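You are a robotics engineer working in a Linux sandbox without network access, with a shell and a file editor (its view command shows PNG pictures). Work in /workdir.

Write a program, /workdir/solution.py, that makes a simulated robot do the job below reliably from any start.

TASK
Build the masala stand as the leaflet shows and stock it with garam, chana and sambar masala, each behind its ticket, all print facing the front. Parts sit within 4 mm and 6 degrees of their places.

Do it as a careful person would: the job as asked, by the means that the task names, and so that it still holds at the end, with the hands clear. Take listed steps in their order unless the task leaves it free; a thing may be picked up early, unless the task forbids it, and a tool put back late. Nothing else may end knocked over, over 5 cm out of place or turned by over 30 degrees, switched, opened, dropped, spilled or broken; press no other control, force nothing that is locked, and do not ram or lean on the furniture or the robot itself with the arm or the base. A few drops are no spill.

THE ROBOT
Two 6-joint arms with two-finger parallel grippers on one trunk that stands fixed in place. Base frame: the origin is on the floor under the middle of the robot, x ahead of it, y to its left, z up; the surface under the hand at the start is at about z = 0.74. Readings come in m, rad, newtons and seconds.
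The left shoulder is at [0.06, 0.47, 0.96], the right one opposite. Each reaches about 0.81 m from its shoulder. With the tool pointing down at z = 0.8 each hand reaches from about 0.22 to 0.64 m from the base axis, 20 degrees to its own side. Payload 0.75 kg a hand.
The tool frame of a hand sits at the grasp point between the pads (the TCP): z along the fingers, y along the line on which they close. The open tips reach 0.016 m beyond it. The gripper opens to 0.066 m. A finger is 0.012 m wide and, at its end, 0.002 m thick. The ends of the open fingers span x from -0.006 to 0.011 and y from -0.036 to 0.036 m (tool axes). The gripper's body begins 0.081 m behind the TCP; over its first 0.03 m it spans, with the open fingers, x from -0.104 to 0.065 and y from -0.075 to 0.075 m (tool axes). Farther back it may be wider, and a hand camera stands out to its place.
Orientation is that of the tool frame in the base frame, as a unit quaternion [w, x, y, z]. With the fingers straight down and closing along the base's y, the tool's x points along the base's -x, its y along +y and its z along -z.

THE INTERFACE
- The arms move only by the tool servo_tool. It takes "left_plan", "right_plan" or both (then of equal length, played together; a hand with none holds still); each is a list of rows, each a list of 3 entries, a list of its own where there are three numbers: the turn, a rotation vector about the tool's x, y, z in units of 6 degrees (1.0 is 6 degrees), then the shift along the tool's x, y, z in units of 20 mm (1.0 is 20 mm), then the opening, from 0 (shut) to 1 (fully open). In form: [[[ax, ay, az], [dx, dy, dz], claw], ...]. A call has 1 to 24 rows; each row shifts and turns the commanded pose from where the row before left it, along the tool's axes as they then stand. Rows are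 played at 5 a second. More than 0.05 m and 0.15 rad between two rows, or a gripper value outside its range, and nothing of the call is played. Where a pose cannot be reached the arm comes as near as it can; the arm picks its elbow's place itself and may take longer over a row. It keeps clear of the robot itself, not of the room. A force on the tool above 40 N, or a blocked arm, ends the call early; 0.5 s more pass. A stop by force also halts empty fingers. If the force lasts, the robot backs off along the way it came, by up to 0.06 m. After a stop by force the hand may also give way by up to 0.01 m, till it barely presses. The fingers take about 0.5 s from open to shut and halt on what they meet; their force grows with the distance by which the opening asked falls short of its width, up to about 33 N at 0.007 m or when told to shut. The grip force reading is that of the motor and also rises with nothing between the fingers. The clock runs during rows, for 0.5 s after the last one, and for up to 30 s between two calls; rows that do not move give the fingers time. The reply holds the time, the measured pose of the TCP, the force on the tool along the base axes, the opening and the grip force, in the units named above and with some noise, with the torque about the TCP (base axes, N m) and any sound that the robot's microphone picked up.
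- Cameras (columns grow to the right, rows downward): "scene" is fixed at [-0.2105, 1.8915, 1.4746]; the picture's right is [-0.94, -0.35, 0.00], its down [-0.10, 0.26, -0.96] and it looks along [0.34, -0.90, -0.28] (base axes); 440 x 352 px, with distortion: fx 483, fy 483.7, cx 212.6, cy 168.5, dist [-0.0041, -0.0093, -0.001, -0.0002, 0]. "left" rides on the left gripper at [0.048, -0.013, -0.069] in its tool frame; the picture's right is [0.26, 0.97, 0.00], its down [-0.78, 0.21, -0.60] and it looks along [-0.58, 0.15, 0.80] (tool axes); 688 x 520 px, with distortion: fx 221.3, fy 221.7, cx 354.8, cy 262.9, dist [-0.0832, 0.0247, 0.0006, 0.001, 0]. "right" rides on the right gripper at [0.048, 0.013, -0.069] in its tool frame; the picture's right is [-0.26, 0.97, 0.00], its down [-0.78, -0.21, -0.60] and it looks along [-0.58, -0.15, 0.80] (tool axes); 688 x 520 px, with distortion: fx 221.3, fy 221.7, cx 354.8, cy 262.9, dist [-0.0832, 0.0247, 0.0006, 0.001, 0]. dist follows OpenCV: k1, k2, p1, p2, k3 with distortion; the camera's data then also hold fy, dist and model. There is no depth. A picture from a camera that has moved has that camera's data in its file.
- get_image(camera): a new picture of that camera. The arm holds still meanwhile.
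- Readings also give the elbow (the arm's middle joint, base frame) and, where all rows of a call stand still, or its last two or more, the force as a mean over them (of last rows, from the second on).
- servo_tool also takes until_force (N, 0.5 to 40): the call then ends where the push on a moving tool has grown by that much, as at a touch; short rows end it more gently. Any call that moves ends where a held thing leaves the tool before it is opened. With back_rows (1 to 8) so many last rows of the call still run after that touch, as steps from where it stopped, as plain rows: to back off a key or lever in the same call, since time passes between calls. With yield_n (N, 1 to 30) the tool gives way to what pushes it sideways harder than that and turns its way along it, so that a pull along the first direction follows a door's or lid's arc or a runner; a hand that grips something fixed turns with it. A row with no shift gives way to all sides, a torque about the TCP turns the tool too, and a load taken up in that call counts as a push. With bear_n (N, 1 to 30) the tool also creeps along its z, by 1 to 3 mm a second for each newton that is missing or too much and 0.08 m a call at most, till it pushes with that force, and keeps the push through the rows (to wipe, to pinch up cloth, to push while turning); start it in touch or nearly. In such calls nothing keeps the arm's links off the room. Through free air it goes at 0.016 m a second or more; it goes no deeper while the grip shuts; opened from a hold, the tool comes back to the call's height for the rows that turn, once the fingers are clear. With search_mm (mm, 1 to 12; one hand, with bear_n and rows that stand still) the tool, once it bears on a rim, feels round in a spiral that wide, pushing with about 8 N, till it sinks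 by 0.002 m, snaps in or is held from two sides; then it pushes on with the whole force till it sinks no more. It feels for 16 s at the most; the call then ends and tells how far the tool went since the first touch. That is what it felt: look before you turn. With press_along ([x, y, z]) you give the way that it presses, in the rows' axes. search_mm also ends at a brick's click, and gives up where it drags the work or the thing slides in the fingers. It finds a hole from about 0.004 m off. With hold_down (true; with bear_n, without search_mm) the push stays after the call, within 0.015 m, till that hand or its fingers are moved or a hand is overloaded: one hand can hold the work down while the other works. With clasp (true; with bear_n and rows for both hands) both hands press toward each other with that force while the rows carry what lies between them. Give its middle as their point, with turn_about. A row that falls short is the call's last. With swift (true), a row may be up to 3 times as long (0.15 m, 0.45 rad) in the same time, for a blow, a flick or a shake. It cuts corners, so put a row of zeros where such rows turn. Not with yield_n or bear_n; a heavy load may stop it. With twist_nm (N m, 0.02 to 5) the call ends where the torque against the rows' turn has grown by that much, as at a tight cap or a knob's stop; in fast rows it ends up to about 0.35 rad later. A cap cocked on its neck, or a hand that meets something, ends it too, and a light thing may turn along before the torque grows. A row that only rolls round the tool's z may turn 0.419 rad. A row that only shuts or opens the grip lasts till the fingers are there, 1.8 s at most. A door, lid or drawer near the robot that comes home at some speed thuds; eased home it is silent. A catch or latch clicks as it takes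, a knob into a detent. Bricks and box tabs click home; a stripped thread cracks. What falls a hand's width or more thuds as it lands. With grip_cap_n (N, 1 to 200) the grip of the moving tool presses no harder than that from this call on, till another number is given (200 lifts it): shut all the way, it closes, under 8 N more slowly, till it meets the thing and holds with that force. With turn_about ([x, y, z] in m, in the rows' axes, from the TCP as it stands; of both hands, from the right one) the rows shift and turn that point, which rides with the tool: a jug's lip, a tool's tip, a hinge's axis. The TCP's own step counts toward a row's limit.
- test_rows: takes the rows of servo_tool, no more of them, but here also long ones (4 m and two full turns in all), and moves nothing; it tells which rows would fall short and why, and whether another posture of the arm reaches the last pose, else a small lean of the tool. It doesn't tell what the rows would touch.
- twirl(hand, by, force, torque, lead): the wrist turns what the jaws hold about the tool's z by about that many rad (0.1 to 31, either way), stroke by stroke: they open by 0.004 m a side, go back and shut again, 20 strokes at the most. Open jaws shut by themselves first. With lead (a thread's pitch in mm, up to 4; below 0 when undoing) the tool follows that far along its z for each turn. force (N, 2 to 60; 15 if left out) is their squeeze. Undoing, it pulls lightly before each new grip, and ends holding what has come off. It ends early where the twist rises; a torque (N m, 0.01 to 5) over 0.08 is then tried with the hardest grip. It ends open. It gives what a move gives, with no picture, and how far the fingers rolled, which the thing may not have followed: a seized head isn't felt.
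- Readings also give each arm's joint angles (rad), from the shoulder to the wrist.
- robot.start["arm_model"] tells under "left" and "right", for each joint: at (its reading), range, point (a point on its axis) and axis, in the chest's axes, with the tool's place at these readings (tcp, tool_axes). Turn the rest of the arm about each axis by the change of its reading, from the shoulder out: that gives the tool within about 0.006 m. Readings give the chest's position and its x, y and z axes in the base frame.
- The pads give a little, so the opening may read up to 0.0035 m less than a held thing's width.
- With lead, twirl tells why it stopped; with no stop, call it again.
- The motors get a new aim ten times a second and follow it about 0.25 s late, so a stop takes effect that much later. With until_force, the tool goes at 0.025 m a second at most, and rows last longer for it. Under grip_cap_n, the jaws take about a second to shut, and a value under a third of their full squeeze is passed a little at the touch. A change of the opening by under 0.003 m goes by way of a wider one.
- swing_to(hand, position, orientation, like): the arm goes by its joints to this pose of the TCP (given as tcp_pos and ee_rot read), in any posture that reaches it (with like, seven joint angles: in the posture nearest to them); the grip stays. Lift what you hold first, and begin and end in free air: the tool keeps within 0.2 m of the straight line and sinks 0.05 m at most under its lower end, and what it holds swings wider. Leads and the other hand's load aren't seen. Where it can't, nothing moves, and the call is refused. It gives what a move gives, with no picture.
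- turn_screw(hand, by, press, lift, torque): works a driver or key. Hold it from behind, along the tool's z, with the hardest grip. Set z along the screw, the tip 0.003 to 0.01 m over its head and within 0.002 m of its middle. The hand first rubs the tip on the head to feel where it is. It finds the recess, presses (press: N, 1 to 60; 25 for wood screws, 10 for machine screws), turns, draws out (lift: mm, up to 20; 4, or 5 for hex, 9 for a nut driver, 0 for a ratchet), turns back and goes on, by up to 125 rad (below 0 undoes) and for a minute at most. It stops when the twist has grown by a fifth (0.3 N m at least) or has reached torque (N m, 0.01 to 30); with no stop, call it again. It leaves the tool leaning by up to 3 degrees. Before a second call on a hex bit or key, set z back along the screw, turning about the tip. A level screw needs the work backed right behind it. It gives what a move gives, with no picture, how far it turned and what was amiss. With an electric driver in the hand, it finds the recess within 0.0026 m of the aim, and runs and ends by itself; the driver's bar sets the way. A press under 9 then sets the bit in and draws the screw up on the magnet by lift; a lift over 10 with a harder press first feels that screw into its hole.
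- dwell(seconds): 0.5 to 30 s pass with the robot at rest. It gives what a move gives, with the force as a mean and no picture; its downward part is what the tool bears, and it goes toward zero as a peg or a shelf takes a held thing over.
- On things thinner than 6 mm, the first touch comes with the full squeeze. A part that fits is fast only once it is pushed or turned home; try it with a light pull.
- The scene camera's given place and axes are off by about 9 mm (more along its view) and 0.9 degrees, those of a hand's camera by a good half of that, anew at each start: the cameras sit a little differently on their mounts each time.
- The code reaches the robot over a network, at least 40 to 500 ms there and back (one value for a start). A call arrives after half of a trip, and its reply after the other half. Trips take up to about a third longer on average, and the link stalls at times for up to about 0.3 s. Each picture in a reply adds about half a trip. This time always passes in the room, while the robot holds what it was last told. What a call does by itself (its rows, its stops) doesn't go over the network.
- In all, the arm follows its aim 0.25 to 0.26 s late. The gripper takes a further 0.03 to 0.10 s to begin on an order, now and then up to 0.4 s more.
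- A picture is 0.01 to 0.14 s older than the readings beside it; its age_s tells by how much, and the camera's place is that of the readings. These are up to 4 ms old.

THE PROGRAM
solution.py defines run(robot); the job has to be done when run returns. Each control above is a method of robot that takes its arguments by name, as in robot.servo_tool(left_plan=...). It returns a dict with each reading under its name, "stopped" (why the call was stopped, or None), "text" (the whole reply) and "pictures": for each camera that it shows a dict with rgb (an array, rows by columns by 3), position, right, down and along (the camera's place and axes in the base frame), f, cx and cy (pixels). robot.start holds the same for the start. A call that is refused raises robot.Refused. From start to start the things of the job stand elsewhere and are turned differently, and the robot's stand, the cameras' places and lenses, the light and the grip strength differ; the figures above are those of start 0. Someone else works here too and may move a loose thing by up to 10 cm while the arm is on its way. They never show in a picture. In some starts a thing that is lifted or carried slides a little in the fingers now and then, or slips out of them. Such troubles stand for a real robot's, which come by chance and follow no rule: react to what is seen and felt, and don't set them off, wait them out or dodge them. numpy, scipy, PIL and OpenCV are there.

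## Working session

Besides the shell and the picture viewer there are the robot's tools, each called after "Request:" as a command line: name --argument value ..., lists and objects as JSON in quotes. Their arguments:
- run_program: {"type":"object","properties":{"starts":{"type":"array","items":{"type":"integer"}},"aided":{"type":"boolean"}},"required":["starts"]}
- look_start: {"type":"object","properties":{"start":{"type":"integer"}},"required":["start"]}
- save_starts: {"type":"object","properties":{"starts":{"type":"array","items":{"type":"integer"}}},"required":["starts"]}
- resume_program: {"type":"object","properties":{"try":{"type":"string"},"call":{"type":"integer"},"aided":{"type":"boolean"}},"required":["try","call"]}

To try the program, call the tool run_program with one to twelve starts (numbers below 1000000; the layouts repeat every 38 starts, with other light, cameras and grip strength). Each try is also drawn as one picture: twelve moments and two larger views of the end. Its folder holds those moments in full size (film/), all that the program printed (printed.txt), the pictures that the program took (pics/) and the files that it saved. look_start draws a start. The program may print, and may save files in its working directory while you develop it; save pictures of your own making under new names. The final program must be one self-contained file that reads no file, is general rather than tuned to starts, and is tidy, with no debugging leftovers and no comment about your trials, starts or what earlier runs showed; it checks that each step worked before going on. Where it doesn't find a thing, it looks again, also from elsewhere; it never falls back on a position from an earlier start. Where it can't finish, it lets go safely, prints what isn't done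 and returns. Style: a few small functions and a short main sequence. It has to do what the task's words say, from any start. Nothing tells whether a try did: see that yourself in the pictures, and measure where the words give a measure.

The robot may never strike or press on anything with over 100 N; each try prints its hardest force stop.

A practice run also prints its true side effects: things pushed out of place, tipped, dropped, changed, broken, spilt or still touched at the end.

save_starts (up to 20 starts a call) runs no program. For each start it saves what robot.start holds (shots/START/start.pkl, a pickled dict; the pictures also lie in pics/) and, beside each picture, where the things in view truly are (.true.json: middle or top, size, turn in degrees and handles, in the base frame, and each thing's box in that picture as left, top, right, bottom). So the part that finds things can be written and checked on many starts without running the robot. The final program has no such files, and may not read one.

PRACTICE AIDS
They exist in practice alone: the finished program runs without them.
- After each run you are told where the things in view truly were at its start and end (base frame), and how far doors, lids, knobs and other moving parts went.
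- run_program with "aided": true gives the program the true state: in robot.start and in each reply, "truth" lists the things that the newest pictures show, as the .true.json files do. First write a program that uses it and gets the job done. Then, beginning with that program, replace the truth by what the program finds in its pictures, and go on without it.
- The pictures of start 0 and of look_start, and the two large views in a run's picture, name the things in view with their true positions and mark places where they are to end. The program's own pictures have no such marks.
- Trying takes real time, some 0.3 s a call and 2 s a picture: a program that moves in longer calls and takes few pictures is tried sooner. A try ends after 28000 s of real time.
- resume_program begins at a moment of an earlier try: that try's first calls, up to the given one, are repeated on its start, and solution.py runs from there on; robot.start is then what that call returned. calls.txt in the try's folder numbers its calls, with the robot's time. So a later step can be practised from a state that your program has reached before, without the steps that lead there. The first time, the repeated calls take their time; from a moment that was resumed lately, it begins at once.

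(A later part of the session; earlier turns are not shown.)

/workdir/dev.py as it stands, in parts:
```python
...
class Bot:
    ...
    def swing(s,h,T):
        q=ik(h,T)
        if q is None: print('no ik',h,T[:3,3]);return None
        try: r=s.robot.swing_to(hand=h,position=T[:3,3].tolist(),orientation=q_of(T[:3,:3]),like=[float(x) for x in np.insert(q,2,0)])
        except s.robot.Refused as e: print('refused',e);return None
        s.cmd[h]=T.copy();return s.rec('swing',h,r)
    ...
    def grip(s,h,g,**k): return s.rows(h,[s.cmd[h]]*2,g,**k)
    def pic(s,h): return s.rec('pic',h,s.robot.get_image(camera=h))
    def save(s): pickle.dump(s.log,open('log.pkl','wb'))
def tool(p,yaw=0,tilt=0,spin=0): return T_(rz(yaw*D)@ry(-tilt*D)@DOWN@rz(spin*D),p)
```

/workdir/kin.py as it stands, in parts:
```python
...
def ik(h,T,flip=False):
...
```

View /workdir/v/a.png

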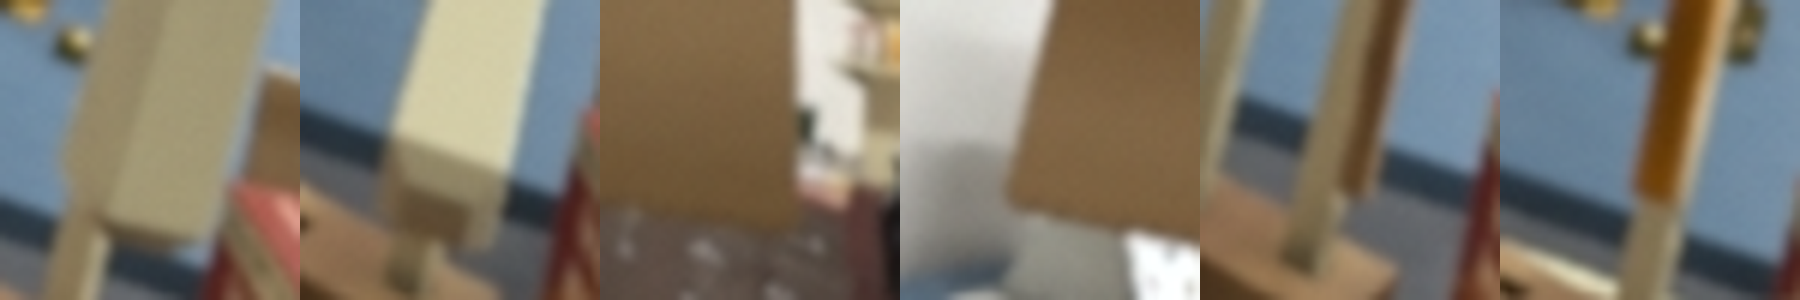

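View /workdir/v/b.png

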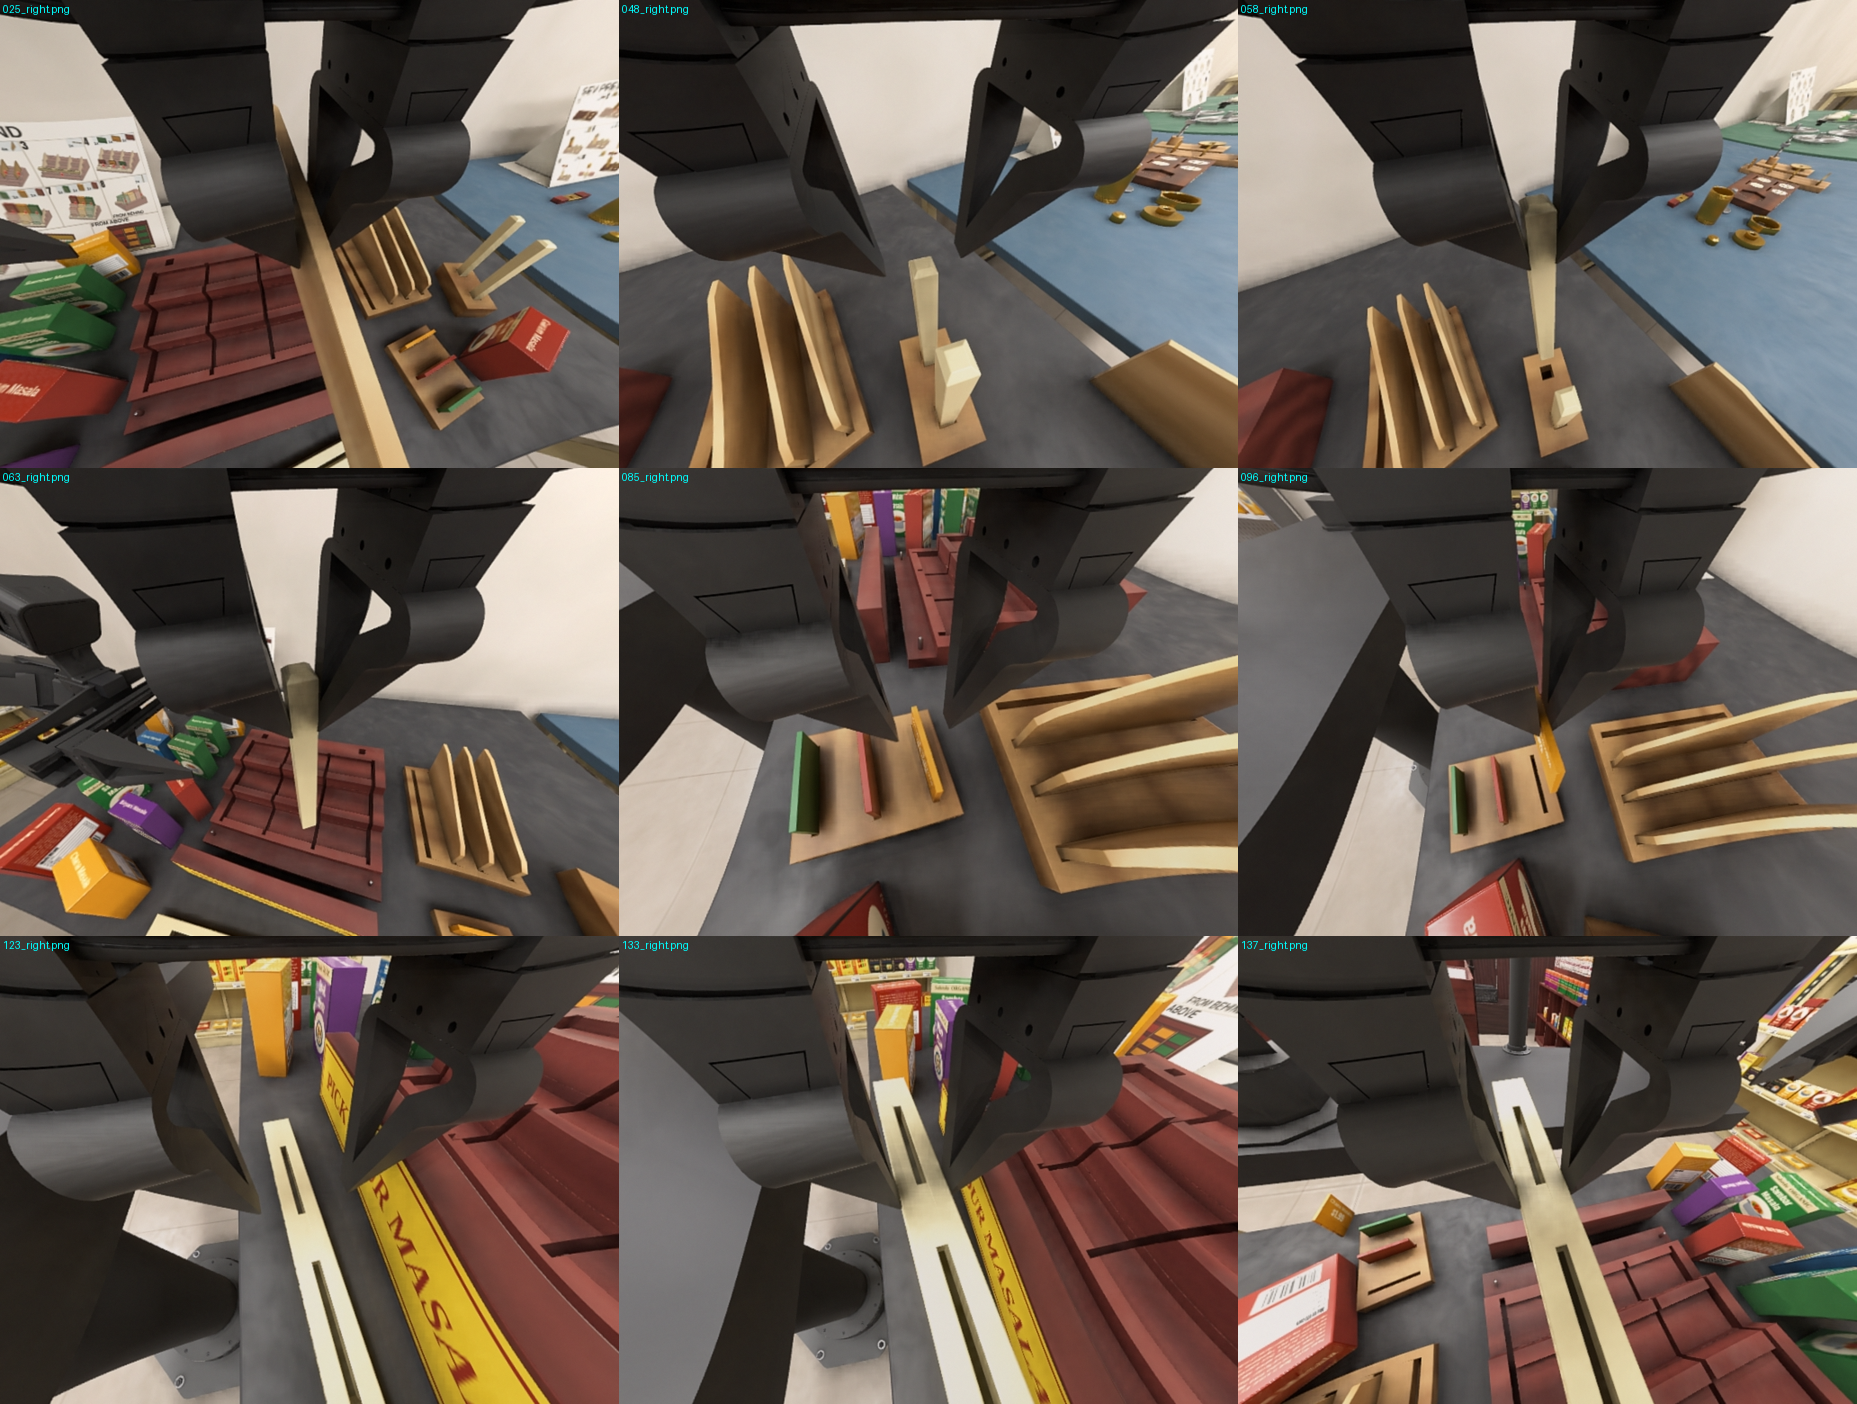

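```bash
cd /workdir
cat > solution.py <<'E'
import sys,time; sys.path.insert(0,'/workdir')
from dev import *
VIEWS=[([.36,.10,1.06],-25,15,0),([.52,.08,1.02],-35,35,0),([.45,.16,1.0],-45,10,45),([.50,.20,1.0],-20,20,-50),([.58,.30,1.04],-80,10,0),([.66,.42,1.05],0,25,0),([.50,.52,1.10],15,0,0),([.36,.55,1.06],-60,10,0),([.34,.36,1.06],0,0,0)]
def run(robot):
    t=time.time();b=Bot(robot)
    for h,s in (('left',1),('right',-1)):
        b.swing(h,tool([0.55,0.3*s,1.2],0,65));b.pic(h);b.grip(h,.3);b.grip(h,.3);b.pic(h);b.grip(h,0.02)
    for h,s in (('left',1),('right',-1)):
        for p,yaw,tilt,spin in VIEWS:
            if b.swing(h,tool([p[0],p[1]*s,p[2]],yaw*s,tilt,spin*s)): b.pic(h)
    b.save();print(round(t)%10000,round(time.time()-t))
E
python3 -c "
from solution import *
for p,yaw,tilt,spin in VIEWS: print(ik('left',tool(p,yaw,tilt,spin)))
"
```

```text
[ 0.9422  0.2446  1.2707 -0.1277  1.3975  0.5134]
[ 0.7249  0.4702  1.1553 -0.0827  0.9099  0.1444]
[ 0.6631  0.3701  1.2709  0.0218  1.3275 -0.9111]
[ 0.5808  0.3218  1.375  -0.088   1.1059  1.1304]
[ 0.2583  0.7478  0.4909  0.1636  1.8258 -1.0905]
[ 0.0967  0.6276  0.7294 -0.0418  1.3503  0.0968]
[-0.1132  0.3235  0.9958 -0.      1.8222  0.1486]
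[-0.3714 -0.1861  1.7868  0.1728  1.515  -1.426 ]
[ 0.3743 -0.1945  1.7851 -0.      1.551   0.3743]
```

```bash
cd /workdir; ls; cat solution.py; cat dev.py; cat kin.py
```

```text
M0.pkl
__pycache__
an6.py
ba0.py
base5.pkl
base5b.pkl
base5c.pkl
c5.npy
cal.py
cal15r.pkl
dev.py
fing.pkl
fing0.py
fing1.py
fitbase.py
kin.py
mont.py
pics
runs
shots
shp.py
solution.py
start0
tab.py
v
vis.py
import sys,time; sys.path.insert(0,'/workdir')
from dev import *
VIEWS=[([.36,.10,1.06],-25,15,0),([.52,.08,1.02],-35,35,0),([.45,.16,1.0],-45,10,45),([.50,.20,1.0],-20,20,-50),([.58,.30,1.04],-80,10,0),([.66,.42,1.05],0,25,0),([.50,.52,1.10],15,0,0),([.36,.55,1.06],-60,10,0),([.34,.36,1.06],0,0,0)]
def run(robot):
    t=time.time();b=Bot(robot)
    for h,s in (('left',1),('right',-1)):
        b.swing(h,tool([0.55,0.3*s,1.2],0,65));b.pic(h);b.grip(h,.3);b.grip(h,.3);b.pic(h);b.grip(h,0.02)
    for h,s in (('left',1),('right',-1)):
        for p,yaw,tilt,spin in VIEWS:
            if b.swing(h,tool([p[0],p[1]*s,p[2]],yaw*s,tilt,spin*s)): b.pic(h)
    b.save();print(round(t)%10000,round(time.time()-t))
from kin import *
import pickle
np.set_printoptions(precision=4,suppress=True,linewidth=200)
class Bot:
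    def __init__(s,robot):
        s.robot=robot;s.r=robot.start;s.cmd={h:pose(s.r,h) for h in SG};s.g={h:1.0 for h in SG};s.log=[]
    def rec(s,kind,h,r):
        s.r=s.r if kind=='pic' else r;s.log.append(dict(kind=kind,h=h,cmd={k:v.copy() for k,v in s.cmd.items()},r=r));return r
    def swing(s,h,T):
        q=ik(h,T)
        if q is None: print('no ik',h,T[:3,3]);return None
        try: r=s.robot.swing_to(hand=h,position=T[:3,3].tolist(),orientation=q_of(T[:3,:3]),like=[float(x) for x in np.insert(q,2,0)])
        except s.robot.Refused as e: print('refused',e);return None
        s.cmd[h]=T.copy();return s.rec('swing',h,r)
    def rows(s,h,Ts,g=None,**k):
        if g is not None: s.g[h]=g
        rows=[];c=s.cmd[h]
        for T in Ts:
            d=inv(c)@T;rows.append([(rv(d[:3,:3])/(6*D)).tolist(),(d[:3,3]/0.02).tolist(),s.g[h]]);c=T
        r=s.robot.servo_tool(**{h+'_plan':rows},**k);s.cmd[h]=c.copy()
        if r['stopped']: print('STOP',r['stopped'])
        return s.rec('rows',h,r)
    def line(s,h,T,g=None,step=0.02,**k):
        c=s.cmd[h];w=rv(c[:3,:3].T@T[:3,:3]);n=int(max(1,np.ceil(np.linalg.norm(T[:3,3]-c[:3,3])/step),np.ceil(np.linalg.norm(w)/0.12)))
        Ts=[T_(c[:3,:3]@ex(w*i/n),c[:3,3]+(T[:3,3]-c[:3,3])*i/n) for i in range(1,n+1)]
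        for i in range(0,n,24): r=s.rows(h,Ts[i:i+24],g,**k)
        return r
    def fix(s,h,T,n=3):
        for i in range(n):
            P=pose(s.r,h);c=s.cmd[h];s.line(h,T_(T[:3,:3]@P[:3,:3].T@c[:3,:3],c[:3,3]+0.8*(T[:3,3]-P[:3,3])))
    def grip(s,h,g,**k): return s.rows(h,[s.cmd[h]]*2,g,**k)
    def pic(s,h): return s.rec('pic',h,s.robot.get_image(camera=h))
    def save(s): pickle.dump(s.log,open('log.pkl','wb'))
def tool(p,yaw=0,tilt=0,spin=0): return T_(rz(yaw*D)@ry(-tilt*D)@DOWN@rz(spin*D),p)
import numpy as np
from scipy.spatial.transform import Rotation as Rot
def R_of(q): return Rot.from_quat([q[1],q[2],q[3],q[0]]).as_matrix()
def q_of(R):
    q=Rot.from_matrix(R).as_quat(); return [float(q[3]),float(q[0]),float(q[1]),float(q[2])]
def rx(a): c,s=np.cos(a),np.sin(a); return np.array([[1,0,0],[0,c,-s],[0,s,c]])
def ry(a): c,s=np.cos(a),np.sin(a); return np.array([[c,0,s],[0,1,0],[-s,0,c]])
def rz(a): c,s=np.cos(a),np.sin(a); return np.array([[c,-s,0],[s,c,0],[0,0,1]])
def T_(R=np.eye(3),p=(0,0,0)):
    T=np.eye(4);T[:3,:3]=R;T[:3,3]=p;return T
def inv(T): return T_(T[:3,:3].T,-T[:3,:3].T@T[:3,3])
def rv(R): return Rot.from_matrix(R).as_rotvec()
def ex(v): return Rot.from_rotvec(v).as_matrix()
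D=np.pi/180
DOWN=np.diag([-1.,1,-1])
SG={'left':-1,'right':1}
LO=np.array([-3.05,-1.81,0.21,-3.05,-1.83,-3.05]);HI=np.array([3.05,1.22,3.1,3.05,2.19,3.05])
def sh(h): return np.array([0.06,-0.47*SG[h],0.96])
def fk(h,q):
    s=SG[h];R=rz(s*q[0])@ry(q[1]);p=sh(h)+R@[0.06,0,0.3]
    R=R@ry(q[2]);p=p+R@[0,0,0.3]
    R=R@rz(s*q[3])@ry(q[4])@rz(s*q[5])
    return T_(R,p+R@[0,0,0.2])
def ik(h,T,flip=False):
    s=SG[h];w=T[:3,3]-0.2*T[:3,2]-sh(h)
    a=np.arctan2(w[1],w[0]);r=np.hypot(w[0],w[1]);d=np.hypot(r,w[2]);L=np.hypot(.06,.3);o=np.arctan2(.06,.3)
    c=(d*d-L*L-.09)/(2*L*.3)
    if abs(c)>1: return None
    e=np.arccos(c);q2=np.arctan2(r,w[2])-np.arctan2(.3*np.sin(e),L+.3*c)-o;q3=e+o
    M=(rz(a)@ry(q2+q3)).T@T[:3,:3]
    q5=np.arccos(np.clip(M[2,2],-1,1));q4=np.arctan2(M[1,2],M[0,2]);q6=np.arctan2(M[2,1],-M[2,0])
    if flip: q5=-q5;q4-=np.sign(q4)*np.pi;q6-=np.sign(q6)*np.pi
    q=np.array([s*a,q2,q3,s*q4,q5,s*q6])
    return q if (q>=LO).all() and (q<=HI).all() else None
def joints(r,h): return np.array(r[h+'_joint angles'])[[0,1,3,4,5,6]]
def pose(r,h): return T_(R_of(r[h+'_ee_rot']),r[h+'_tcp_pos'])
def campose(p): 
    R=np.array([p['right'],p['down'],p['along']]).T;u,_,v=np.linalg.svd(R);return T_(u@v,p['position'])
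```

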